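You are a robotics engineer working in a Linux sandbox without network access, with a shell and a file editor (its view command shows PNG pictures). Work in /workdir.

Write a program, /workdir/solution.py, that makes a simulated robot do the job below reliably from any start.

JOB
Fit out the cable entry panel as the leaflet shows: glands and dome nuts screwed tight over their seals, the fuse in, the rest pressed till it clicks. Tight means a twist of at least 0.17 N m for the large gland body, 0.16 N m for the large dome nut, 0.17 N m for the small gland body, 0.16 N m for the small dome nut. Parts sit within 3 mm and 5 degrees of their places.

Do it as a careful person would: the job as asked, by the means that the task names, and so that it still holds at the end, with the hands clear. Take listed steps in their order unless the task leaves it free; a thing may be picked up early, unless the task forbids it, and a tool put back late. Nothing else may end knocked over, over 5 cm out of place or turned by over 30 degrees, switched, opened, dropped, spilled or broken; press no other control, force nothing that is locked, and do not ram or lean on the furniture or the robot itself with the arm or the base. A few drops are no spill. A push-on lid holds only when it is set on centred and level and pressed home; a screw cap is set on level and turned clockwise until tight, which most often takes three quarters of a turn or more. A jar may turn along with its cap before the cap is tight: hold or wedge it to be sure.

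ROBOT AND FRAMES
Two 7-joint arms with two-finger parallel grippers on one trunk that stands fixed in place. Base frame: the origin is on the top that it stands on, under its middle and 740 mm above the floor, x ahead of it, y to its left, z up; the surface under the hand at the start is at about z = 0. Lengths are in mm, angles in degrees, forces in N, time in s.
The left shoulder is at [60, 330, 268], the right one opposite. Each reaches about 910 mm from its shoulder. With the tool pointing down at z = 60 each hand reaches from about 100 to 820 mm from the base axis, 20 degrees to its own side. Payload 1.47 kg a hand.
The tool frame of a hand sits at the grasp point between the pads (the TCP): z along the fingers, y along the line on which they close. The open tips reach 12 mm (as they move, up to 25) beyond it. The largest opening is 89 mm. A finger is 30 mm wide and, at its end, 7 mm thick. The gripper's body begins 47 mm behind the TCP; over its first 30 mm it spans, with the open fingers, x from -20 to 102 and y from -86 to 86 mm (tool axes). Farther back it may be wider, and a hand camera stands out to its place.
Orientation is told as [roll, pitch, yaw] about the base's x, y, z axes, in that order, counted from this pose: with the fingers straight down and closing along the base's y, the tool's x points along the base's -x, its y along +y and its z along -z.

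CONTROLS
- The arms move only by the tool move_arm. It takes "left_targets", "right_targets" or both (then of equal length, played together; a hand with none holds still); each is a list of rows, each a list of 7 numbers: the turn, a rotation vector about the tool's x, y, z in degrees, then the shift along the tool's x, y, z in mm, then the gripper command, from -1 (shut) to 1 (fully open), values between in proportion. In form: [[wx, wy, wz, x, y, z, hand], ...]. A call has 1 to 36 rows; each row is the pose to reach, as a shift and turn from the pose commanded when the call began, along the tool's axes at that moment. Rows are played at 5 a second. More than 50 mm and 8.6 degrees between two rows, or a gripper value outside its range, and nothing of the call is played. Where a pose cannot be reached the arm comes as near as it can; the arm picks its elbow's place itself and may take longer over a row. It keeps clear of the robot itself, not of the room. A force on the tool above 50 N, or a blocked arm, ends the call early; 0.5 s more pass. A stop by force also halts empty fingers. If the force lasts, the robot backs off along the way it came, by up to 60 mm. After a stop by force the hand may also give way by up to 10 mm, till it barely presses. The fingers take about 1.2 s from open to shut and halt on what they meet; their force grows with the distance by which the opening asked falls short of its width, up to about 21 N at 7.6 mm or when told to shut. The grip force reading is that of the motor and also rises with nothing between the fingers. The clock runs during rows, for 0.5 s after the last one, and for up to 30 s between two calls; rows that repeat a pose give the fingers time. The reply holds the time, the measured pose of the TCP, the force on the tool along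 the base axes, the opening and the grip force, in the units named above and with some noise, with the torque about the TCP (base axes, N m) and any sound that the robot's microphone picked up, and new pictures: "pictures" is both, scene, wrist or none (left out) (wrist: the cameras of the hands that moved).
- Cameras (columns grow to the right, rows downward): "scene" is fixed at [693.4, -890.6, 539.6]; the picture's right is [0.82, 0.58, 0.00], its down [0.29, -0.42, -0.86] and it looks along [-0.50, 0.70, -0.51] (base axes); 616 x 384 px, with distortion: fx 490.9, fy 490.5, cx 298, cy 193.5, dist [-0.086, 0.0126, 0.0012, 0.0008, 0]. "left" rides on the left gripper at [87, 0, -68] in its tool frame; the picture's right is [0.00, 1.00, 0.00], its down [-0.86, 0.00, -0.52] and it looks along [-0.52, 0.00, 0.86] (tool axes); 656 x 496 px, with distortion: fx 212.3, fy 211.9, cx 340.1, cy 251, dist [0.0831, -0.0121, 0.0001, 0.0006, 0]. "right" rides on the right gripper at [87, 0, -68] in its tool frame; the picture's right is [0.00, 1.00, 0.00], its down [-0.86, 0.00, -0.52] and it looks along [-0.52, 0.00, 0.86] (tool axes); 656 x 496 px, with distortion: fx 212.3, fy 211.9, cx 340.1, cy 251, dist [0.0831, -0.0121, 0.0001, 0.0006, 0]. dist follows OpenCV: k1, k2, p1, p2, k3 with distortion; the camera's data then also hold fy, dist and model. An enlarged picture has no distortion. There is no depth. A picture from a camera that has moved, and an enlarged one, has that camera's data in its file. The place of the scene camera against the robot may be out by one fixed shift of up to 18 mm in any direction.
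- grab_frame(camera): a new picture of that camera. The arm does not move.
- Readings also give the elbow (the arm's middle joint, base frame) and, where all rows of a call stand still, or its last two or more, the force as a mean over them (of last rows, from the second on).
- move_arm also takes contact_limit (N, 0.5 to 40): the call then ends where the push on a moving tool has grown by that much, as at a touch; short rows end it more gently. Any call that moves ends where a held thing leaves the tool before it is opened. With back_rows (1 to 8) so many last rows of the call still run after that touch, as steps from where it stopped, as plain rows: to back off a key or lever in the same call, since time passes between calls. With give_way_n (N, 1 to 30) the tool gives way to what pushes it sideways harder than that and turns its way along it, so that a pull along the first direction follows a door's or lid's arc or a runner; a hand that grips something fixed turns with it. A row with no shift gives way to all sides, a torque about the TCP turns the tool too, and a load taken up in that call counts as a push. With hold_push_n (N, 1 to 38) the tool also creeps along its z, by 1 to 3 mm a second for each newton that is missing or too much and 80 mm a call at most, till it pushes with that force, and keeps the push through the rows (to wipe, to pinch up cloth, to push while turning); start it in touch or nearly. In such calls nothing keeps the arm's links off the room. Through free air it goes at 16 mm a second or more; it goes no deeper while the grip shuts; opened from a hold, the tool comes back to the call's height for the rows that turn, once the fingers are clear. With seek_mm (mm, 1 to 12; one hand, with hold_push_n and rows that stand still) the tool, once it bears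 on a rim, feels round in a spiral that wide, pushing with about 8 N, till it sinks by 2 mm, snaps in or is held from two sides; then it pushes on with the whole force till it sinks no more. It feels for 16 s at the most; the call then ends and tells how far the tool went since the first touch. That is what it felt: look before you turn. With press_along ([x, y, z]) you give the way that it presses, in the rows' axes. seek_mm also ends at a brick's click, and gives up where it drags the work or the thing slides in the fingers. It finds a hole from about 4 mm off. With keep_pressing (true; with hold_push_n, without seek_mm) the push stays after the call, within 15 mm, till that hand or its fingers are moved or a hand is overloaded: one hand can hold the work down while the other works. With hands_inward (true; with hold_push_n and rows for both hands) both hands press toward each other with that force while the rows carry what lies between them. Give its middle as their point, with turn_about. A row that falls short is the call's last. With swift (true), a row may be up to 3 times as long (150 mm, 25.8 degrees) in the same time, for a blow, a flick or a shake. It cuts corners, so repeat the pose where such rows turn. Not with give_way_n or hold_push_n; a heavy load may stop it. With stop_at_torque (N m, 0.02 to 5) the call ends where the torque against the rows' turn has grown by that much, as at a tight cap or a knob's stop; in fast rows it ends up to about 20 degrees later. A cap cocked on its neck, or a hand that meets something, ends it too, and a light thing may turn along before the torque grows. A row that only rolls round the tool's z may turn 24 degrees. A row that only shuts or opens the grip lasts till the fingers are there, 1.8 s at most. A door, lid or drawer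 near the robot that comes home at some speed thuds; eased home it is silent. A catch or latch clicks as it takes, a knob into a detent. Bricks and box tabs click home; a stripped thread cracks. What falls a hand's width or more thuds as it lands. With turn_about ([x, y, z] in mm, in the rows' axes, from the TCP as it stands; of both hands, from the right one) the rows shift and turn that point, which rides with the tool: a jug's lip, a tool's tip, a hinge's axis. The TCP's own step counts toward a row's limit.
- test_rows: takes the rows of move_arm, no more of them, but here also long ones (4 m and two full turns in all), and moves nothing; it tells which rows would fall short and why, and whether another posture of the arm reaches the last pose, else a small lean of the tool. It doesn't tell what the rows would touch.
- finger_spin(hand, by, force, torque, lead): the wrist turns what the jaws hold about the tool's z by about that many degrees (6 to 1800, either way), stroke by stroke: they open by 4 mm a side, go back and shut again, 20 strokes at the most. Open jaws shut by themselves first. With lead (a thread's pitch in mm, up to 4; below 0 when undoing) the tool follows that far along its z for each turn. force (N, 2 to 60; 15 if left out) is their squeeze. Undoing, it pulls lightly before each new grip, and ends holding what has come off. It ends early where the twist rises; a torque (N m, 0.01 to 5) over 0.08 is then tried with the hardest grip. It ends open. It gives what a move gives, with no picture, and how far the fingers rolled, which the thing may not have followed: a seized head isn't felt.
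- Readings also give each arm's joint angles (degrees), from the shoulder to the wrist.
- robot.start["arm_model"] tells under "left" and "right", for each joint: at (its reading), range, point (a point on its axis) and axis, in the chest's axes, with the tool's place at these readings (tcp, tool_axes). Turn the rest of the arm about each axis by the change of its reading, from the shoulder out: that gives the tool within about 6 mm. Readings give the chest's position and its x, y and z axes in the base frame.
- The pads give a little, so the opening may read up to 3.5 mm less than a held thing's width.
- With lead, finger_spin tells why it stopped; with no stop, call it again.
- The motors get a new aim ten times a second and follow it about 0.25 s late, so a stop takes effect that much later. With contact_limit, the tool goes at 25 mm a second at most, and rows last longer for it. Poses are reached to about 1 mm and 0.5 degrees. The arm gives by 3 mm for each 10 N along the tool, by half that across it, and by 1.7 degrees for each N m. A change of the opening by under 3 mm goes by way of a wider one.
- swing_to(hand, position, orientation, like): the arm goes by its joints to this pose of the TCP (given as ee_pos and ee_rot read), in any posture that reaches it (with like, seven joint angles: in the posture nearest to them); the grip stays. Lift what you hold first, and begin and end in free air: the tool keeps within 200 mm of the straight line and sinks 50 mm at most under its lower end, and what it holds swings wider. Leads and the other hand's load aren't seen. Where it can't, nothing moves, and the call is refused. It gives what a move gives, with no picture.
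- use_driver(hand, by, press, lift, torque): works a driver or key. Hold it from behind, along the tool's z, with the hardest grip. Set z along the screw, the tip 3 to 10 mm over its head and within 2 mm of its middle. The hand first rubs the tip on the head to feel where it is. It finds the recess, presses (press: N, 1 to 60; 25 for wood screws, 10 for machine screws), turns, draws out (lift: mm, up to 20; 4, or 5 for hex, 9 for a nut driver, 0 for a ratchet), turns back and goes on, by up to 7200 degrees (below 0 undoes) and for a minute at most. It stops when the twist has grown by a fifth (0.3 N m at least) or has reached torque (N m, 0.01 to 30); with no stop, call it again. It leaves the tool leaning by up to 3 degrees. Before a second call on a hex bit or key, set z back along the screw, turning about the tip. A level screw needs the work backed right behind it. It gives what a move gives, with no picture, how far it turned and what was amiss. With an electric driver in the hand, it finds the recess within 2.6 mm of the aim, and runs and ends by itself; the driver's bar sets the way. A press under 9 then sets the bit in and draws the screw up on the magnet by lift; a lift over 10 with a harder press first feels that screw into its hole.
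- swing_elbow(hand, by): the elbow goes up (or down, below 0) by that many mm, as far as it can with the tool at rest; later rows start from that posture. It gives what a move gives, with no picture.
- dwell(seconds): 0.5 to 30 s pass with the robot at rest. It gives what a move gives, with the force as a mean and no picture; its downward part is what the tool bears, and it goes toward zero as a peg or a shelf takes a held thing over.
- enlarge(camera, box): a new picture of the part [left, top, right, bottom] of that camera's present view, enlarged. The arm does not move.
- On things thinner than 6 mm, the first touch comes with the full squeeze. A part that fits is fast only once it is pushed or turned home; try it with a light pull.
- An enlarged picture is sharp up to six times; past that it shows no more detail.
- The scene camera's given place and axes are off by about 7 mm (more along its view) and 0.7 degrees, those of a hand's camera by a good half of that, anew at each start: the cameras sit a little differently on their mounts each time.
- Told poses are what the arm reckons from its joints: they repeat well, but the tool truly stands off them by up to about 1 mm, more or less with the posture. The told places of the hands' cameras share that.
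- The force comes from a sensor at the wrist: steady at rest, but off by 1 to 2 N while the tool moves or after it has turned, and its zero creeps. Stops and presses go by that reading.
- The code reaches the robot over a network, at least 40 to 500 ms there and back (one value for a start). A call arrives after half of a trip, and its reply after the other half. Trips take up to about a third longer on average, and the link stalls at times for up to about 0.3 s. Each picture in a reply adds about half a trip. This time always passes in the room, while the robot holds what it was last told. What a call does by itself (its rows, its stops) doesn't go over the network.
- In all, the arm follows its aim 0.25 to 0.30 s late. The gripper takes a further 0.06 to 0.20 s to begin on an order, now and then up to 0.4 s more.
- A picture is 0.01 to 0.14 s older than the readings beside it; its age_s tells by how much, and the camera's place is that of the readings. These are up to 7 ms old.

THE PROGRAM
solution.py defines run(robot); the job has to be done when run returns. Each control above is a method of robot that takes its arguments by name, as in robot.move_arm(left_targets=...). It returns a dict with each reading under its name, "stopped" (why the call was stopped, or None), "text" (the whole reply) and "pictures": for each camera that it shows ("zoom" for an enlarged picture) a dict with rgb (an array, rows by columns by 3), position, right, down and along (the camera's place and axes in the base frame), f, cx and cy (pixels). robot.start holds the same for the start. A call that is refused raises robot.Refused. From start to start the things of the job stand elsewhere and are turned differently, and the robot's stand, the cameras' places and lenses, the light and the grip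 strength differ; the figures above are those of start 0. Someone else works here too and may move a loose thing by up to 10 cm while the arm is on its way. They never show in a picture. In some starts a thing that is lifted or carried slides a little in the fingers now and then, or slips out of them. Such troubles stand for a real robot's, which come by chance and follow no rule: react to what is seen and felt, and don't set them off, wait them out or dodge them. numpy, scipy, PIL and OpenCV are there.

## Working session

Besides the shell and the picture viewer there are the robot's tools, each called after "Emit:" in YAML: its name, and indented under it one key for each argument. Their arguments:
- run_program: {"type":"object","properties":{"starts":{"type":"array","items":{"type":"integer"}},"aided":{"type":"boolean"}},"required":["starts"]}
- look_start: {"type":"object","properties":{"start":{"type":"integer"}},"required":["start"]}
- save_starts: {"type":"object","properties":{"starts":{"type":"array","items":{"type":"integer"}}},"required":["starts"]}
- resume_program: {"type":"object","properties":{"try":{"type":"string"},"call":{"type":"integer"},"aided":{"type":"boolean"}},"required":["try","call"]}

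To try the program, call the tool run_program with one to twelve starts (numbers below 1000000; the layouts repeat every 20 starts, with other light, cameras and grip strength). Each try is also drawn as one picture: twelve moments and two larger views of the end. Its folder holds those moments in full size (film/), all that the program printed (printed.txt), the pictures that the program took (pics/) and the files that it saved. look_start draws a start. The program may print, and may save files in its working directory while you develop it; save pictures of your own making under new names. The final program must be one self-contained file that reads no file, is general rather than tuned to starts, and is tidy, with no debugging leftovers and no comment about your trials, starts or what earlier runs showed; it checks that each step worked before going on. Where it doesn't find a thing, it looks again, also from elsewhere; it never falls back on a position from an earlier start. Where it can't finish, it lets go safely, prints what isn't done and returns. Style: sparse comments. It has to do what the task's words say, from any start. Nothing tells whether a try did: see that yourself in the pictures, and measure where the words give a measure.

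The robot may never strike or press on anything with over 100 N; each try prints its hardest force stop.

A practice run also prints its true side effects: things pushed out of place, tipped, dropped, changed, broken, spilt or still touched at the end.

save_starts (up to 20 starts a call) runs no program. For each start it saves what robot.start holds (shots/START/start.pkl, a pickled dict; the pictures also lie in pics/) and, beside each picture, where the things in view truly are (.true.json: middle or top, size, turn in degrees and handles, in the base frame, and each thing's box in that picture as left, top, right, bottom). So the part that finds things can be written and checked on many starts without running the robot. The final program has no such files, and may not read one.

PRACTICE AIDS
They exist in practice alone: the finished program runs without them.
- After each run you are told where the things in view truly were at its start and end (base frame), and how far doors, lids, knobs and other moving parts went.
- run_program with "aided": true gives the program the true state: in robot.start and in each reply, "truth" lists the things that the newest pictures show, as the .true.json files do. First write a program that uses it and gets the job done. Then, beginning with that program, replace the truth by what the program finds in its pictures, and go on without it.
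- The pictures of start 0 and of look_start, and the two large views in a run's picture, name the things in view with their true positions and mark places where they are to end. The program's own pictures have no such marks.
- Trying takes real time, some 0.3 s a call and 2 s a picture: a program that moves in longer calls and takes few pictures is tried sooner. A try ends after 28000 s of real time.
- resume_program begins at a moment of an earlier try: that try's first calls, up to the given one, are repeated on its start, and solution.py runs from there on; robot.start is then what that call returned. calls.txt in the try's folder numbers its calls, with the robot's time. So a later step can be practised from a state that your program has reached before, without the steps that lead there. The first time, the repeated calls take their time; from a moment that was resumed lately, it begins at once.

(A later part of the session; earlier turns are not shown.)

```bash
cd /workdir; for r in runs/029_*; do echo "== $r"; grep -E "FORCED|NOW| level|propped|RESULT|SETBACK" $r/log.txt | grep -v "does not go into" | cut -c1-190 | head -24; done 2>&1 | head -230
```

```text
== runs/029_start220
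87  level [large gland body,0,0.84,9.93,TRUTH e[-0.12,-0.17,-0.04] foot0.0 yaw-154.0 eyaw-0.1 tilt0]
116 RESULT ok large gland body False 74
134 SETBACK small gland body it is no longer where it was seen
152 NOW small gland body [68.0,-130.0,16.0] 0 [-210.0,-106.0,-29.0] seen
162  level [small gland body,0,0.76,7.88,TRUTH e[0.37,0.07,-0.26] foot0.0 yaw-61.0 eyaw0.1 tilt0]
173 SETBACK small gland body the fingers could not get down beside it
191 NOW small gland body [68.0,-130.0,16.0] 0 [-210.0,-106.0,-29.0] seen
202  level [small gland body,0,0.76,7.72,TRUTH e[0.33,0.08,-0.35] foot0.0 yaw-61.0 eyaw0.1 tilt0]
230 RESULT ok small gland body False 114
249 FORCED red gland seal
249 SETBACK red gland seal it slipped out of the fingers
266 NOW red gland seal [286.0,-184.0,84.0] 0 [-17.0,10.0,39.0] seen
275  level [red gland seal,90,0.1,-0.98,TRUTH e[2.57,24.38,-26.27] foot73.0 yaw-55.0 eyaw-0.0 tilt0]
291  level4 [0.09,-1.1]
291  propped [red gland seal,16,0.18,-0.14,TRUTH e[-1.63,5.86,-24.83] foot73.0 yaw-55.0 eyaw-0.0 tilt0]
302  level [mains inlet,0,0.19,-0.1,TRUTH e[-289.48,131.56,44.32] foot0.0 yaw-34.0 eyaw-11.0 tilt0]
318  level4 [-0.19,-6.14]
318  propped [red gland seal,91,0.17,-0.22,TRUTH e[-62.98,44.42,-36.73] foot73.0 yaw-55.0 eyaw0.0 tilt0]
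329  level [mains inlet,0,0.18,-0.17,TRUTH e[-251.29,100.4,44.57] foot0.0 yaw-34.0 eyaw-68.5 tilt0]
347  level4 [0.18,-0.2]
347  propped [red gland seal,22,0.45,1.28,TRUTH e[-50.29,38.19,-23.87] foot73.0 yaw-55.0 eyaw0.0 tilt0]
357  level [red gland seal,90,0.46,1.13,TRUTH e[-3.94,-5.16,-26.69] foot73.0 yaw-55.0 eyaw-0.0 tilt0]
370  level4 [0.19,-0.03]
370  propped [red gland seal,8,0.3,1.24,TRUTH e[-0.14,0.32,-4.96] foot73.0 yaw-55.0 eyaw-0.0 tilt0]
== runs/029_start221
79 RESULT ok large gland body False 33
117 RESULT ok small gland body False 39
137 FORCED red gland seal
137 SETBACK red gland seal it slipped out of the fingers
154 NOW red gland seal [357.0,261.0,79.0] 46 [-87.0,6.0,34.0] seen
162  level [red gland seal,90,0.26,0.52,TRUTH e[31.98,37.6,-21.33] foot60.0 yaw-154.0 eyaw0.0 tilt46]
179  level4 [0.09,-1.11]
179  propped [red gland seal,89,0.24,0.41,TRUTH e[30.88,36.16,-33.23] foot60.0 yaw-154.0 eyaw-0.0 tilt46]
192  level [red gland seal,90,0.14,-0.59,TRUTH e[-21.59,-53.15,-21.84] foot60.0 yaw-154.0 eyaw-0.0 tilt46]
207  level4 [0.05,-1.64]
207  propped [red gland seal,43,0.18,-0.12,TRUTH e[3.61,-17.44,-29.43] foot60.0 yaw-154.0 eyaw-0.0 tilt46]
217  level [red gland seal,90,0.1,-0.78,TRUTH e[-17.94,-13.82,-21.41] foot60.0 yaw-154.0 eyaw0.0 tilt46]
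232  level4 [0.08,-0.91]
232  propped [red gland seal,46,0.46,3.09,TRUTH e[-0.53,-0.33,-0.07] foot60.0 yaw-154.0 eyaw-0.0 tilt46]
242  level [red gland seal,90,0.12,-0.53,TRUTH e[-46.49,-41.47,-21.56] foot60.0 yaw-154.0 eyaw0.0 tilt46]
257  level4 [0.13,-0.54]
257  propped [red gland seal,13,0.39,1.12,TRUTH e[-49.76,-45.66,-18.04] foot60.0 yaw-154.0 eyaw0.0 tilt46]
268  level [red gland seal,90,0.08,-1.11,TRUTH e[-43.6,-69.4,-21.43] foot60.0 yaw-154.0 eyaw-0.0 tilt46]
282  level4 [0.03,-1.43]
282  propped [red gland seal,48,0.18,-0.16,TRUTH e[-54.55,-57.07,-16.47] foot60.0 yaw-154.0 eyaw0.0 tilt46]
321 NOW red gland seal [357.0,261.0,79.0] 46 [-87.0,6.0,34.0] seen
326  level [red gland seal,90,0.07,-1.17,TRUTH e[8.69,-373.31,-66.67] foot60.0 yaw-154.0 eyaw-0.0 tilt46]
344  level4 [-0.15,-3.75]
344  propped [red gland seal,94,0.26,0.72,TRUTH e[35.05,-346.38,-51.58] foot60.0 yaw-154.0 eyaw0.0 tilt46]
== runs/029_start222
78 RESULT ok large gland body False 34
99 SETBACK small gland body the fingers could not get down beside it
120 NOW small gland body [79.0,-54.0,16.0] 0 [-256.0,-94.0,-29.0] seen
131  level [small gland body,0,0.75,7.59,TRUTH e[-0.12,-0.03,-0.22] foot0.0 yaw-43.0 eyaw-0.7 tilt0]
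165 RESULT ok small gland body False 88
186 FORCED red gland seal
186 SETBACK red gland seal it slipped out of the fingers
204 NOW red gland seal [271.0,-180.0,57.0] 90 [-31.0,-47.0,12.0] seen
214  level [red gland seal,90,0.68,4.88,TRUTH e[0.36,0.67,1.04] foot40.0 yaw13.0 eyaw0.0 tilt90]
253  level [red gland seal,0,0.61,4.9,TRUTH e[-0.71,-0.52,0.48] foot0.0 yaw-72.0 eyaw-0.0 tilt0]
316  level [red gland seal,0,0.66,5.51,TRUTH e[0.67,-0.75,0.41] foot0.0 yaw27.0 eyaw-0.0 tilt0]
374  level [red gland seal,0,0.71,6.09,TRUTH e[0.24,-0.32,0.54] foot0.0 yaw-7.0 eyaw-0.0 tilt0]
440  level [red gland seal,0,0.64,5.24,TRUTH e[0.06,-0.63,0.24] foot0.0 yaw-39.0 eyaw-0.0 tilt0]
524  level [red gland seal,0,0.67,5.66,TRUTH e[0.18,-0.36,0.71] foot0.0 yaw-70.0 eyaw-0.0 tilt0]
611  level [red gland seal,0,0.7,6.03,TRUTH e[-0.26,-0.66,0.09] foot0.0 yaw-104.0 eyaw-0.0 tilt0]
678  level [red gland seal,0,0.69,5.83,TRUTH e[-0.34,0.39,-0.01] foot0.0 yaw-108.0 eyaw-0.0 tilt0]
752  level [red gland seal,0,0.63,5.14,TRUTH e[0.29,0.01,0.27] foot0.0 yaw-82.0 eyaw-0.0 tilt0]
821  level [red gland seal,0,0.69,5.91,TRUTH e[-0.27,-0.39,0.11] foot0.0 yaw-58.0 eyaw-0.0 tilt0]
871  level [red gland seal,0,0.63,5.15,TRUTH e[-0.07,-0.07,0.17] foot0.0 yaw-32.0 eyaw-0.0 tilt0]
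926  level [red gland seal,0,0.58,4.55,TRUTH e[0.76,-0.5,0.31] foot0.0 yaw-5.0 eyaw-0.0 tilt0]
976  level [red gland seal,0,0.69,5.82,TRUTH e[0.29,0.2,0.65] foot0.0 yaw23.0 eyaw-0.0 tilt0]
1016 RESULT FAIL red gland seal True the red gland seal could not be fitted
1041 FORCED blue gland seal
1041 SETBACK blue gland seal it slipped out of the fingers
== runs/029_start223
88 FORCED large gland body
88 SETBACK large gland body it slipped out of the fingers
110 NOW large gland body [253.0,-130.0,61.0] 0 [-79.0,24.0,16.0] seen
120  level [large gland body,0,0.56,5.56,TRUTH e[0.23,-0.06,-0.66] foot45.0 yaw167.0 eyaw-0.4 tilt0]
144  level4 [0.65,7.81]
144  propped [large gland body,0,0.65,8.98,TRUTH e[0.07,0.25,-0.03] foot45.0 yaw167.0 eyaw-0.5 tilt0]
190 RESULT ok large gland body True 144
233 NOW small gland body [30.0,-124.0,16.0] 0 [-241.0,-129.0,-29.0] seen
283 FORCED small gland body
283 SETBACK small gland body it slipped out of the fingers
305 NOW small gland body [121.0,-36.0,15.0] 104 [-239.0,-2.0,-30.0] seen
317  level [small gland body,103,0.63,6.61,TRUTH e[-0.79,0.72,-0.4] foot-3.0 yaw102.0 eyaw0.2 tilt104]
367  level [small gland body,0,0.68,6.45,TRUTH e[0.29,-0.3,-0.57] foot0.0 yaw81.0 eyaw2.5 tilt0]
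400 RESULT ok small gland body True 209
423 FORCED red gland seal
423 SETBACK red gland seal it slipped out of the fingers
443 NOW red gland seal [234.0,-131.0,84.0] 0 [-92.0,10.0,39.0] seen
455  level [red gland seal,90,0.26,0.76,TRUTH e[-22.09,10.34,-26.5] foot73.0 yaw-53.0 eyaw0.0 tilt0]
474  level4 [0.14,-0.61]
474  propped [red gland seal,95,0.23,0.25,TRUTH e[-21.34,10.29,-38.37] foot73.0 yaw-53.0 eyaw-0.0 tilt0]
488  level [mains inlet,0,0.27,0.76,TRUTH e[-106.03,293.05,44.41] foot0.0 yaw-44.0 eyaw-117.2 tilt0]
504  level4 [-0.55,-8.26]
504  propped [red gland seal,71,0.27,0.72,TRUTH e[0.82,-9.8,-7.83] foot73.0 yaw-53.0 eyaw-0.0 tilt0]
514  level [fuse holder,0,0.21,0.13,TRUTH e[-262.09,125.69,40.43] foot4.0 yaw-33.0 eyaw-0.0 tilt0]
== runs/029_start224
73 RESULT ok large gland body False 34
111 RESULT ok small gland body False 38
174  level [red gland seal,0,0.7,6.04,TRUTH e[-0.26,-0.31,0.84] foot0.0 yaw-143.0 eyaw-0.0 tilt0]
246  level [red gland seal,0,0.69,5.88,TRUTH e[0.12,0.49,0.77] foot0.0 yaw-121.0 eyaw-0.0 tilt0]
305  level [red gland seal,0,0.69,5.85,TRUTH e[-0.46,0.07,0.95] foot0.0 yaw-94.0 eyaw-0.0 tilt0]
365  level [red gland seal,0,0.7,5.98,TRUTH e[0.3,0.23,0.85] foot0.0 yaw-65.0 eyaw-0.0 tilt0]
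436  level [red gland seal,0,0.71,6.06,TRUTH e[-0.16,-0.26,0.54] foot0.0 yaw-34.0 eyaw-0.0 tilt0]
490  level [red gland seal,0,0.58,4.6,TRUTH e[-0.48,-0.86,0.44] foot0.0 yaw-5.0 eyaw-0.0 tilt0]
562  level [red gland seal,0,0.71,6.11,TRUTH e[-0.3,0.04,0.69] foot0.0 yaw-12.0 eyaw-0.0 tilt0]
613  level [red gland seal,0,0.67,5.57,TRUTH e[0.27,-0.21,0.62] foot0.0 yaw-40.0 eyaw-0.0 tilt0]
669  level [red gland seal,0,0.7,5.98,TRUTH e[0.11,0.21,0.62] foot0.0 yaw-69.0 eyaw-0.0 tilt0]
731  level [red gland seal,0,0.68,5.8,TRUTH e[0.12,0.25,0.81] foot0.0 yaw-99.0 eyaw-0.0 tilt0]
786  level [red gland seal,0,0.69,5.88,TRUTH e[-0.12,-0.12,1.18] foot0.0 yaw-128.0 eyaw-0.0 tilt0]
839  level [red gland seal,0,0.71,6.06,TRUTH e[-0.28,-0.26,1.07] foot0.0 yaw-158.0 eyaw-0.0 tilt0]
898  level [red gland seal,0,0.71,6.05,TRUTH e[-0.47,0.39,0.78] foot0.0 yaw-148.0 eyaw-0.0 tilt0]
952 RESULT FAIL red gland seal False the red gland seal could not be fitted
1014  level [blue gland seal,0,0.72,6.27,TRUTH e[0.26,-0.36,0.54] foot0.0 yaw-40.0 eyaw-0.0 tilt0]
1065  level [blue gland seal,0,0.68,5.85,TRUTH e[-0.09,-0.14,0.32] foot0.0 yaw10.0 eyaw0.0 tilt0]
1112  level [blue gland seal,0,0.73,6.47,TRUTH e[-0.11,0.06,0.79] foot0.0 yaw66.0 eyaw-0.0 tilt0]
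1156  level [blue gland seal,0,0.64,5.33,TRUTH e[0.9,0.42,0.5] foot0.0 yaw62.0 eyaw0.0 tilt0]
1206  level [blue gland seal,0,0.68,5.84,TRUTH e[0.77,0.13,0.42] foot0.0 yaw100.0 eyaw0.0 tilt0]
1260  level [blue gland seal,0,0.72,6.26,TRUTH e[0.32,0.22,0.63] foot0.0 yaw135.0 eyaw0.0 tilt0]
1309  level [blue gland seal,0,0.68,5.8,TRUTH e[-0.1,0.18,0.8] foot0.0 yaw24.0 eyaw-0.0 tilt0]
1367  level [blue gland seal,0,0.68,5.9,TRUTH e[-0.25,-0.48,0.89] foot0.0 yaw-88.0 eyaw-0.0 tilt0]
== runs/029_start225
75 FORCED large gland body
75 SETBACK large gland body it slipped out of the fingers
95 NOW large gland body [186.0,108.0,66.0] 0 [142.0,-8.0,21.0] seen
103  level [large gland body,180,0.6,6.53,TRUTH e[-0.48,-0.88,-4.96] foot50.0 yaw-107.0 eyaw0.4 tilt0]
148  level [large gland body,90,0.74,7.27,TRUTH e[0.18,0.45,-0.26] foot-9.0 yaw-156.0 eyaw15.4 tilt90]
189  level [large gland body,0,0.87,10.68,TRUTH e[-0.22,-0.21,-0.06] foot0.0 yaw174.0 eyaw-0.4 tilt0]
217 RESULT ok large gland body True 175
246 FORCED small gland body
246 SETBACK small gland body it slipped out of the fingers
264 NOW small gland body [308.0,194.0,61.0] 0 [-5.0,18.0,16.0] seen
271  level [small gland body,0,0.76,7.77,TRUTH e[0.26,-0.46,-0.25] foot45.0 yaw-56.0 eyaw-0.3 tilt0]
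300 RESULT ok small gland body True 83
370  level [red gland seal,0,0.68,5.69,TRUTH e[0.12,-0.51,-0.28] foot0.0 yaw-116.0 eyaw-0.0 tilt0]
414  level [red gland seal,0,0.59,4.69,TRUTH e[-0.24,0.04,0.25] foot0.0 yaw-84.0 eyaw-0.0 tilt0]
469  level [red gland seal,0,0.59,4.65,TRUTH e[-0.08,-0.06,0.22] foot0.0 yaw-52.0 eyaw-0.0 tilt0]
523  level [red gland seal,0,0.68,5.79,TRUTH e[0.47,-0.47,0.61] foot0.0 yaw-20.0 eyaw-0.0 tilt0]
592  level [red gland seal,0,0.7,6.05,TRUTH e[-0.5,-0.3,0.07] foot0.0 yaw-138.0 eyaw-0.0 tilt0]
640  level [red gland seal,0,0.71,6.07,TRUTH e[0.53,0.13,0.7] foot0.0 yaw-165.0 eyaw-0.0 tilt0]
694  level [red gland seal,0,0.6,4.75,TRUTH e[-0.28,-0.03,0.51] foot0.0 yaw-163.0 eyaw-0.0 tilt0]
762  level [red gland seal,0,0.66,5.51,TRUTH e[-0.48,0.07,0.17] foot0.0 yaw-131.0 eyaw-0.0 tilt0]
815  level [red gland seal,0,0.69,5.87,TRUTH e[-0.25,0.11,0.43] foot0.0 yaw-98.0 eyaw-0.0 tilt0]
881  level [red gland seal,0,0.58,4.56,TRUTH e[-0.1,-0.52,0.08] foot0.0 yaw-63.0 eyaw-0.0 tilt0]
926  level [red gland seal,0,0.6,4.75,TRUTH e[-0.62,-0.1,0.3] foot0.0 yaw-30.0 eyaw-0.0 tilt0]
993  level [red gland seal,0,0.63,5.1,TRUTH e[-0.46,-0.22,0.65] foot0.0 yaw2.0 eyaw0.0 tilt0]
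== runs/029_start226
59 SETBACK large gland body the fingers could not get down beside it
80 NOW large gland body [53.0,-131.0,16.0] 0 [-219.0,-118.0,-29.0] seen
92  level [large gland body,0,0.81,9.58,TRUTH e[-0.05,0.47,0.05] foot0.0 yaw-31.0 eyaw-0.2 tilt0]
104 SETBACK large gland body the fingers could not get down beside it
124 NOW large gland body [53.0,-131.0,16.0] 0 [-219.0,-118.0,-29.0] seen
137  level [large gland body,0,0.79,9.48,TRUTH e[-0.08,0.76,0.31] foot0.0 yaw-31.0 eyaw-0.4 tilt0]
152 SETBACK large gland body the fingers could not get down beside it
172 NOW large gland body [53.0,-131.0,16.0] 0 [-219.0,-118.0,-29.0] seen
185  level [large gland body,0,0.79,9.34,TRUTH e[-0.08,0.5,-0.05] foot0.0 yaw-31.0 eyaw-0.0 tilt0]
229  level [large gland body,0,0.83,9.89,TRUTH e[0.36,-0.22,0.02] foot0.0 yaw-145.0 eyaw0.1 tilt0]
260 RESULT ok large gland body False 217
304 RESULT ok small gland body False 44
378  level [red gland seal,0,0.7,5.96,TRUTH e[-0.41,-0.09,0.78] foot0.0 yaw-171.0 eyaw-0.0 tilt0]
446  level [red gland seal,0,0.59,4.63,TRUTH e[-0.23,0.06,0.72] foot0.0 yaw154.0 eyaw0.0 tilt0]
512  level [red gland seal,0,0.67,5.57,TRUTH e[-0.17,-0.34,0.34] foot0.0 yaw118.0 eyaw0.0 tilt0]
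578  level [red gland seal,0,0.69,5.89,TRUTH e[-0.21,0.52,1.1] foot0.0 yaw85.0 eyaw0.0 tilt0]
651  level [red gland seal,0,0.62,5.01,TRUTH e[0.57,0.57,0.44] foot0.0 yaw53.0 eyaw0.0 tilt0]
717  level [red gland seal,0,0.72,6.2,TRUTH e[0.19,0.2,1.09] foot0.0 yaw21.0 eyaw-0.0 tilt0]
792  level [red gland seal,0,0.72,6.25,TRUTH e[0.53,0.15,1.02] foot0.0 yaw16.0 eyaw0.0 tilt0]
855  level [red gland seal,0,0.69,5.89,TRUTH e[-0.26,-0.02,0.69] foot0.0 yaw68.0 eyaw-0.0 tilt0]
916  level [red gland seal,0,0.7,6.01,TRUTH e[0.08,0.66,0.32] foot0.0 yaw119.0 eyaw0.0 tilt0]
968  level [red gland seal,0,0.61,4.92,TRUTH e[-0.49,0.31,0.53] foot0.0 yaw156.0 eyaw0.0 tilt0]
1026  level [red gland seal,0,0.61,4.86,TRUTH e[-0.25,0.14,0.67] foot0.0 yaw166.0 eyaw0.0 tilt0]
1087 SETBACK red gland seal it slipped out of the fingers
== runs/029_start227
83 RESULT ok large gland body False 37
122 RESULT ok small gland body False 39
144 FORCED red gland seal
144 SETBACK red gland seal it slipped out of the fingers
161 NOW red gland seal [220.0,146.0,57.0] 90 [91.0,-10.0,12.0] seen
171  level [red gland seal,90,0.68,4.32,TRUTH e[-0.41,-0.38,0.87] foot41.0 yaw153.0 eyaw-0.0 tilt90]
212  level [red gland seal,0,0.69,5.94,TRUTH e[0.48,-0.23,0.77] foot0.0 yaw130.0 eyaw0.0 tilt180]
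270  level [red gland seal,0,0.69,5.84,]
336  level [red gland seal,0,0.73,6.3,TRUTH e[0.2,-0.44,0.64] foot0.0 yaw167.0 eyaw0.0 tilt180]
407  level [red gland seal,0,0.66,5.5,TRUTH e[0.47,-0.27,0.29] foot0.0 yaw-159.0 eyaw-0.0 tilt180]
461  level [red gland seal,0,0.69,5.83,TRUTH e[0.57,-0.35,0.53] foot0.0 yaw-124.0 eyaw-0.0 tilt180]
530  level [red gland seal,0,0.71,6.16,TRUTH e[0.77,0.41,1.11] foot0.0 yaw-86.0 eyaw-0.0 tilt180]
596 SETBACK red gland seal it slipped out of the fingers
615 NOW red gland seal [355.0,261.0,71.0] 180 [-86.0,5.0,26.0] seen
625  level [red gland seal,90,-0.12,-2.05,TRUTH e[-3.86,86.48,-58.56] foot60.0 yaw-118.0 eyaw0.0 tilt180]
641  level4 [-0.19,-3.15]
641  propped [red gland seal,89,0.68,1.14,TRUTH e[8.79,75.43,-39.03] foot60.0 yaw-118.0 eyaw0.0 tilt180]
654  level [red gland seal,90,0.17,-0.28,TRUTH e[0.96,-30.41,-13.8] foot60.0 yaw-118.0 eyaw-0.0 tilt180]
670  level4 [0.13,-0.7]
670  propped [red gland seal,27,0.33,0.82,TRUTH e[-3.52,-12.76,-19.96] foot60.0 yaw-118.0 eyaw0.0 tilt180]
682  level [mains inlet,0,0.36,1.54,TRUTH e[211.42,214.7,44.39] foot0.0 yaw-99.0 eyaw-110.1 tilt0]
697  level4 [0.21,0.11]
697  propped [red gland seal,1,0.51,3.53,TRUTH e[-0.16,0.16,1.13] foot60.0 yaw-118.0 eyaw-0.0 tilt180]
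776 RESULT FAIL red gland seal True the red gland seal does not go home
== runs/029_start229
78 RESULT ok large gland body False 38
106 NOW small gland body [28.0,-87.0,16.0] 0 [-268.0,-154.0,-29.0] seen
153 RESULT ok small gland body False 75
213  level [red gland seal,0,0.7,5.95,TRUTH e[-0.56,0.11,0.59] foot0.0 yaw-72.0 eyaw-0.0 tilt0]
268  level [red gland seal,0,0.68,5.71,TRUTH e[-0.3,-0.32,0.79] foot0.0 yaw-36.0 eyaw-0.0 tilt0]
304 SETBACK red gland seal it slipped out of the fingers
321 NOW red gland seal [267.0,-106.0,78.0] 28 [-86.0,2.0,33.0] seen
331  level [red gland seal,90,0.22,0.14,TRUTH e[-21.98,15.37,-20.69] foot61.0 yaw-45.0 eyaw0.0 tilt28]
345  level4 [0.12,-0.81]
345  propped [red gland seal,94,0.34,0.98,TRUTH e[-5.45,2.4,-21.6] foot61.0 yaw-45.0 eyaw0.0 tilt28]
356  level [red gland seal,90,0.29,0.66,TRUTH e[-11.96,-12.7,-20.44] foot61.0 yaw-45.0 eyaw0.0 tilt28]
373  level4 [0.21,0.11]
373  propped [red gland seal,28,0.67,5.68,TRUTH e[-0.23,-0.45,1.24] foot61.0 yaw-45.0 eyaw0.0 tilt28]
409  level [red gland seal,90,0.69,5.24,TRUTH e[0.07,0.21,0.02] foot-4.0 yaw-111.0 eyaw0.0 tilt90]
444  level [red gland seal,0,0.71,6.08,]
496  level [red gland seal,0,0.69,5.88,TRUTH e[0.01,0.12,0.18] foot0.0 yaw-157.0 eyaw-0.0 tilt180]
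551  level [red gland seal,0,0.69,5.87,TRUTH e[0.41,-0.39,0.8] foot0.0 yaw167.0 eyaw0.0 tilt180]
607  level [red gland seal,0,0.68,5.8,TRUTH e[-0.15,0.44,0.62] foot0.0 yaw145.0 eyaw0.0 tilt180]
662  level [red gland seal,0,0.66,5.53,TRUTH e[-0.23,0.21,0.84] foot0.0 yaw81.0 eyaw-0.0 tilt180]
721  level [red gland seal,0,0.64,5.26,TRUTH e[-0.17,-0.25,0.98] foot0.0 yaw55.0 eyaw0.0 tilt180]
810  level [red gland seal,0,0.66,5.52,TRUTH e[0.14,0.68,0.37] foot0.0 yaw25.0 eyaw-0.0 tilt180]
886  level [red gland seal,0,0.7,6.01,TRUTH e[-0.71,-0.08,0.62] foot0.0 yaw144.0 eyaw0.0 tilt180]
953  level [red gland seal,0,0.7,5.98,TRUTH e[-0.45,0.02,0.93] foot0.0 yaw139.0 eyaw0.0 tilt180]
991 RESULT FAIL red gland seal False the red gland seal could not be fitted
== runs/029_start230
71 RESULT ok large gland body False 27
106 RESULT ok small gland body False 35
182  level [red gland seal,0,0.63,5.17,TRUTH e[0.45,-0.6,0.61] foot0.0 yaw-91.0 eyaw-0.0 tilt0]
253  level [red gland seal,0,0.67,5.63,TRUTH e[-0.55,-0.52,0.41] foot0.0 yaw-121.0 eyaw-0.0 tilt0]
```

```bash
cd /workdir; for s in 226 222 220; do echo == $s; grep -n -B7 -m1 "could not get down" runs/029_start$s/log.txt | cut -c1-260; done; cat src/g_arm.py
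```

```text
== 226
30-54    move 1  p[123.3,-84.3,125.0] e[0.92,0.01,0.02] yaw33.2 F[0.3,0.5,-0.9] M0.01 o47.5 q7 -159.3  
31-54   way to [53.09,-130.65,66.12] 117.93 at 124.98
32-56    move 5  p[53.4,-131.3,66.8] e[0.31,-0.65,0.68] yaw29.8 F[0.2,0.4,-0.3] M0.01 o47.5 q7 -133.4  
33-56  grip [<[53.09,-130.65,34.62] y29.9 t0.0>,29.92,37.0,48.0,None] 117.93 [76.8,-45.3,25.0,180.7,25.1,44.6,-133.4]
34-56  low 0.87 [0.08,-0.38,0.6] TRUTH e[0.17,-0.04,0.09] foot0.0 yaw-31.0 eyaw-0.4 tilt0
35-57    move 2  p[53.5,-130.7,65.5] e[0.33,0.34,7.38] yaw29.8 F[0.3,0.4,0.0] M0.01 o47.5 q7 -133.5  ["right hand out of reach, approached as far as the arm can: row 1 (row 1: the arm would meet the robot's body; short by 7.0 mm and "]
36-59    move 3  p[53.0,-130.7,97.5] e[-0.5,0.0,0.51] yaw29.8 F[-0.1,0.4,-0.4] M0.01 o47.5 q7 -133.0  
37:59 SETBACK large gland body the fingers could not get down beside it
== 222
62-94    move 1  p[48.3,-20.2,199.7] e[0.11,-0.38,-0.25] yaw131.6 F[0.9,0.7,1.2] M-0.02 o41.0 q7 88.2  
63-94   way to [78.97,-53.94,67.12] -127.07 at 199.95
64-96    move 6  p[79.6,-54.8,67.2] e[0.63,-0.86,0.08] yaw138.9 F[0.7,0.5,1.4] M-0.02 o41.0 q7 74.1  
65-96  grip [<[78.97,-53.94,35.12] y139.0 t0.0>,139.0,30.0,41.0,None] -127.07 [13.4,-79.0,78.7,160.1,75.7,83.5,74.1]
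66-96  low 0.76 [0.29,-0.41,0.44] TRUTH e[0.26,-0.35,0.43] foot0.0 yaw-43.0 eyaw1.2 tilt0
67-98    move 2  p[79.5,-54.3,65.0] e[0.24,0.05,5.88] yaw138.9 F[0.8,0.5,1.6] M-0.02 o41.0 q7 74.1  ["right hand out of reach, approached as far as the arm can: row 1 (row 1: the arm would meet the robot's body; short by 6.0 mm and "]
68-99    move 3  p[78.9,-54.2,97.1] e[-0.6,0.1,0.1] yaw138.9 F[0.7,0.4,1.6] M-0.02 o41.0 q7 75.1  
69:99 SETBACK small gland body the fingers could not get down beside it
== 220
119-168   way to [68.37,-129.93,66.87] -28.52 at 134.84
120-170    move 4  p[69.2,-129.8,66.6] e[0.83,0.13,-0.27] yaw239.0 F[0.8,0.5,-0.6] M0.01 o41.5 q7 12.9  
121-170  grip [<[68.37,-129.93,35.12] y-120.9 t0.0>,239.08,30.0,41.0,None] -28.52 [72.3,-44.6,24.4,180.5,24.8,44.1,12.9]
122-170  low 0.81 [0.11,0.24,0.57] TRUTH e[0.47,0.3,0.31] foot0.0 yaw-61.0 eyaw-0.0 tilt0
123-171    move 2  p[69.0,-130.1,58.4] e[0.53,-0.4,-0.47] yaw239.0 F[0.9,0.5,-0.7] M0.01 o41.5 q7 13.8  
124-172    move 9 {contact_limit:6} p[69.0,-129.8,57.1] e[0.44,-0.04,22.05] yaw239.0 F[-0.2,0.0,-0.1] M0.00 o41.5 q7 13.8  ["right hand out of reach, approached as far as the arm can: row 2 (row 2: the arm would meet the robot's body; short by 4.0 mm and "]
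125-173    move 3  p[69.0,-129.6,88.2] e[0.0,0.2,-0.64] yaw239.0 F[-0.1,0.2,-0.2] M0.00 o41.5 q7 14.1  
126:173 SETBACK small gland body the fingers could not get down beside it


# ---------------------------------------------------------------- arm

class Arm:
    """One arm, moved in the base frame. It keeps track of the commanded pose, from which rows count."""

    def __init__(self, robot, side):
        self.robot, self.side = robot, side
        self.sign = 1 if side == "left" else -1
        self.shoulder = np.array([60.0, 330.0 * self.sign, 0.0])
        self.snaps = self.pops = 0
        self.read(robot.start)
        self.asked = self.opening
        self.aim, self.fixes = self.pose, 1
        self.lens = View(robot.start["pictures"][side])
        self.seat = self.pose.inverse() @ self.lens.told
        self.mount = np.zeros(7)

    def read(self, reply):
        def reading(name):
            return np.array(reply[f"{self.side}_{name}"], float)
        self.pose = Pose(reading("ee_pos"), turn("xyz", reading("ee_rot")) @ DOWN)
        self.force, self.moment = reading("contact_force"), reading("moment")
        self.opening, self.joints = float(reading("opening")), reading("joint angles")
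        self.stopped = reply["stopped"] or ""
        self.short = "out of reach" in reply["text"]
        for line in reply["text"].splitlines():
            if line.startswith("heard:"):
                self.snaps += line.count("snap")
                self.pops += line.count("pop")
        keep("reply", self, reply)

    @property
    def clicks(self):
        """How many catches have been heard to take and not to come loose again."""
        return self.snaps - self.pops

    def azimuth(self, point):
        return bearing(point - self.shoulder)

    def twist(self, pose):
        """The hand's turn on the arm: 0 with the camera on the side away from the shoulder."""
        return wrap(pose.yaw - self.azimuth(pose.p) - 180)

    def wound(self):
        wrist = self.sign * self.joints[6]
        return wrist + wrap(self.twist(self.aim) - wrist)

    def is_contorted(self):
        return self.aim.tilt < 150 or abs(wrap(self.sign * self.joints[6] - self.twist(self.aim))) > 45

    def point_at(self, radius, azimuth, z):
        return self.shoulder + level([0, 0, z], azimuth)([radius, 0, 0])

    def posed(self, point, twist):
        return hanging(point, self.azimuth(point) + 180 + twist)

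    def rows(self, poses, opening=None):
        grip = np.clip((self.asked if opening is None else opening) / 44.4 - 1, -1, 1)
        rows, last = [], np.zeros(3)
        for pose in poses:
            step = self.aim.inverse() @ pose
            vector = spin_of(step.R)
            last = min((vector + 360 * k * unit(vector) for k in (0, -1, 1)), key=lambda v: np.linalg.norm(v - last))
            rows.append([*map(float, last), *map(float, step.p), float(grip)])
        return rows

    def reaches(self, poses, opening=None):
        poses = poses[::-1][::len(poses) // 24 + 1][::-1]
        try:
            reply = self.robot.test_rows(**{f"{self.side}_targets": self.rows(poses, opening)})
        except self.robot.Refused:
            return False
        return "fall short" not in reply["text"]

    def play(self, poses, **options):
        self.read(self.robot.move_arm(**{f"{self.side}_targets": self.rows(poses)}, pictures="none", **options))
        path, self.aim = [self.aim] + poses, poses[-1]
        trace("   move", len(poses), options, self)
        if self.short or "hold_push_n" in options:
            self.aim, self.fixes = self.pose, 0
        elif self.stopped:
            path = [a.toward(b, share) for a, b in zip(path, path[1:]) for share in np.linspace(0, 1, 12)]
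            self.aim, self.fixes = min(path, key=self.pose.apart), min(self.fixes, 1)
        return not (self.stopped or self.short)

    def line(self, goal, step=45.0, start=None):
        start = self.aim if start is None else start
        angle = np.linalg.norm(spin_of(start.R.T @ goal.R))
        count = int(np.ceil(max(np.linalg.norm(goal.p - start.p) / step, angle / 8, 1e-3)))
        return [start.toward(goal, k / count) for k in range(1, count + 1)]

    def follow(self, poses, **options):
        return all(self.play(poses[k:k + 36], **options) for k in range(0, len(poses), 36))

    def glide(self, poses):
        """Moves through free air, settles, and corrects the idea of the commanded pose by the reading."""
        path, load = [self.aim] + poses, np.linalg.norm(self.force)
        if not self.follow(poses + poses[-1:]):
            return False
        if np.linalg.norm(self.force) > load + 12:
            trace("   BUMP")
            self.follow(self.line(path[-3:][0]))
            return False
        self.fixes = 1 if self.aim.apart(self.pose) > 2.5 else min(self.fixes + 1, 6)
        self.aim = self.aim.toward(self.pose, 1 / self.fixes)
        return True

    def go(self, goal, step=45.0):
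        for _ in range(3):
            if self.glide(self.line(goal, step)):
                if self.aim.apart(goal) < 1.6:
                    return True
            elif "left the tool" not in self.stopped:
                break
        return False

    def swing(self, point):
        """Goes by its joints to hang over the point, with the whole arm in one upright plane."""
        pose, like = self.posed(point, 0), [-self.sign * float(self.azimuth(point)), 0, 0, 110, 0, 70, 0]
        try:
            self.read(self.robot.swing_to(hand=self.side, position=point.tolist(),
                                          orientation=[0, 0, float(wrap(pose.yaw))], like=like))
        except self.robot.Refused:
            return False
        trace("   swing", self.joints, self)
        self.aim, self.fixes = self.pose, 1
        return True

    def jaws(self, opening):
        self.asked = opening
        self.play([self.aim])

    def lower(self, depth, limit, step=1.0):
        """Goes straight down. False if it met more than limit newtons on the way."""
        poses = self.line(self.aim.shifted(-depth * UP), step)
        return self.follow(poses + poses[-1:], contact_limit=limit)

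    def lift(self, height, step=30.0):
        return self.go(self.aim.shifted(height * UP), step)

    def roll(self, angle, lead=0.0, rate=23.0, rest=0, **options):
        """Turns the hand clockwise, as seen from above, sinking by lead mm a turn."""
        shares = np.linspace(0, 1, int(np.ceil(abs(angle) / rate)) + 1)[1:]
        poses = [self.aim @ level(lead * angle / 360 * share * UP, angle * share) for share in shares]
        return self.follow(poses + poses[-1:] * rest, **options)

    def view_of(self, picture):
        view = View(picture, self.mount, self.lens.table)
        # The camera's place is taken from the hand's, so that what is seen and what is moved share one frame.
        view.hand = Pose(self.pose.p, view.told.R @ self.seat.R.T)
        view.told = view.hand @ self.seat
        view.remount(self.mount)
        view.fingers = [block(view.hand, *corners) for corners in finger_blocks(self.opening)]
        keep("picture", self, picture, view)
        return view

    def picture(self):
        return self.view_of(self.robot.grab_frame(camera=self.side)["pictures"][self.side])

    def close_up(self, points):
        """An enlarged picture that takes in these points."""
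        self.lens.told = self.pose @ self.seat
        self.lens.remount(self.mount)
        pixels = np.clip(np.nan_to_num(self.lens.project(points)), 0, self.lens.size - 1)
        half = np.clip((pixels.max(0) - pixels.min(0)) / 2, [55, 42], self.lens.size / 2)
        middle = np.clip((pixels.max(0) + pixels.min(0)) / 2, half, self.lens.size - half)
        box = [float(value) for value in np.r_[middle - half, middle + half]]
        return self.view_of(self.robot.enlarge(camera=self.side, box=box)["pictures"]["zoom"])
```

```bash
cd /workdir; for r in runs/02[3-9]*; do n=$(grep -c "could not get down" $r/log.txt 2>/dev/null); b=$(grep -c "meet the robot's body; short" $r/log.txt 2>/dev/null); [ "$n" != "0" -a -n "$n" ] && echo $r $n $b; done; grep -E " grip |SETBACK|set down" runs/029_start226/log.txt | head -12 | cut -c1-200; grep -E " grip |SETBACK|set down" runs/029_start220/log.txt | head -8 | cut -c1-200;  grep -E " grip |SETBACK|set down" runs/029_start222/log.txt | head -4 | cut -c1-200
```

```text
runs/025_start161 1 275
runs/025_start165 1 2
runs/027_start185 4 0
runs/027_start186 2 2
runs/027_start190 1 125
runs/029_start220 1 7
runs/029_start222 1 1
runs/029_start226 3 3
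56  grip [<[53.09,-130.65,34.62] y29.9 t0.0>,29.92,37.0,48.0,None] 117.93 [76.8,-45.3,25.0,180.7,25.1,44.6,-133.4]
59 SETBACK large gland body the fingers could not get down beside it
101  grip [<[52.95,-130.53,34.62] y-31.2 t0.0>,328.82,37.0,48.0,None] 56.8 [76.6,-45.2,24.5,180.6,25.0,44.8,-72.8]
104 SETBACK large gland body the fingers could not get down beside it
148  grip [<[52.92,-130.24,34.62] y-91.4 t0.0>,268.64,37.0,48.0,None] -3.39 [80.0,-44.3,19.7,180.9,20.1,43.7,-9.2]
152 SETBACK large gland body the fingers could not get down beside it
196  grip [<[41.55,-136.8,27.12] y29.0 t0.0>,28.99,37.0,47.0,0.0] 113.54 [116.4,-49.5,-34.5,180.9,-34.8,48.7,-92.1]
213  set down <[349.98,-450.33,27.14] y-84.6 t0.0> 0.0 [0.12,0.03,0.66] [59.1,-80.8,-89.4,153.1,-85.1,82.1,-63.4]
236  grip [<[351.36,-463.22,34.62] y155.1 t0.0>,155.05,37.0,48.0,None] -0.38 [-22.4,-10.3,-2.3,158.9,-0.6,31.3,1.0]
279  grip [<[120.99,-56.4,35.12] y143.4 t0.0>,143.41,30.0,41.0,None] -114.02 [21.4,-34.9,64.4,163.1,47.3,44.6,80.0]
312  grip [<[175.15,37.76,40.35] y-75.0 t0.0>,285.0,24.8,35.8,None] 32.39 [11.2,4.0,60.7,145.6,-6.5,32.9,-27.4]
361 SETBACK red gland seal it does not go into its place
59  grip [<[16.63,-149.14,29.36] y-25.1 t10.0>,-25.15,37.0,47.0,10.0] 51.37 [89.2,-42.9,30.2,177.6,17.4,50.1,-56.0]
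80  set down <[355.98,-520.98,29.56] y-153.6 t10.0> 10.0 [0.12,-0.22,-0.16] [3.3,6.4,-32.2,148.5,-9.3,31.9,-47.4]
94  grip [<[351.88,-523.17,34.62] y-154.1 t0.0>,205.9,37.0,48.0,None] 59.4 [5.2,-5.9,-39.6,152.8,-7.2,32.2,-54.2]
134  grip [<[89.33,-63.21,35.12] y120.6 t0.0>,120.56,30.0,41.0,None] -143.17 [32.9,-35.8,60.2,165.6,46.1,44.6,110.3]
134 SETBACK small gland body it is no longer where it was seen
170  grip [<[68.37,-129.93,35.12] y-120.9 t0.0>,239.08,30.0,41.0,None] -28.52 [72.3,-44.6,24.4,180.5,24.8,44.1,12.9]
173 SETBACK small gland body the fingers could not get down beside it
210  grip [<[68.33,-129.92,35.12] y-0.9 t0.0>,-0.87,30.0,41.0,None] 91.51 [96.5,-43.8,-15.0,181.1,-15.0,42.7,-82.5]
57  grip [<[140.2,-93.2,34.62] y-12.7 t0.0>,347.33,37.0,48.0,None] 96.04 [35.5,-33.0,45.3,170.4,36.8,40.1,-121.3]
96  grip [<[78.97,-53.94,35.12] y139.0 t0.0>,139.0,30.0,41.0,None] -127.07 [13.4,-79.0,78.7,160.1,75.7,83.5,74.1]
99 SETBACK small gland body the fingers could not get down beside it
141  grip [<[78.88,-54.03,35.12] y-163.7 t0.0>,196.3,30.0,41.0,None] -69.79 [84.6,-19.5,1.8,167.0,1.0,32.7,69.0]
```

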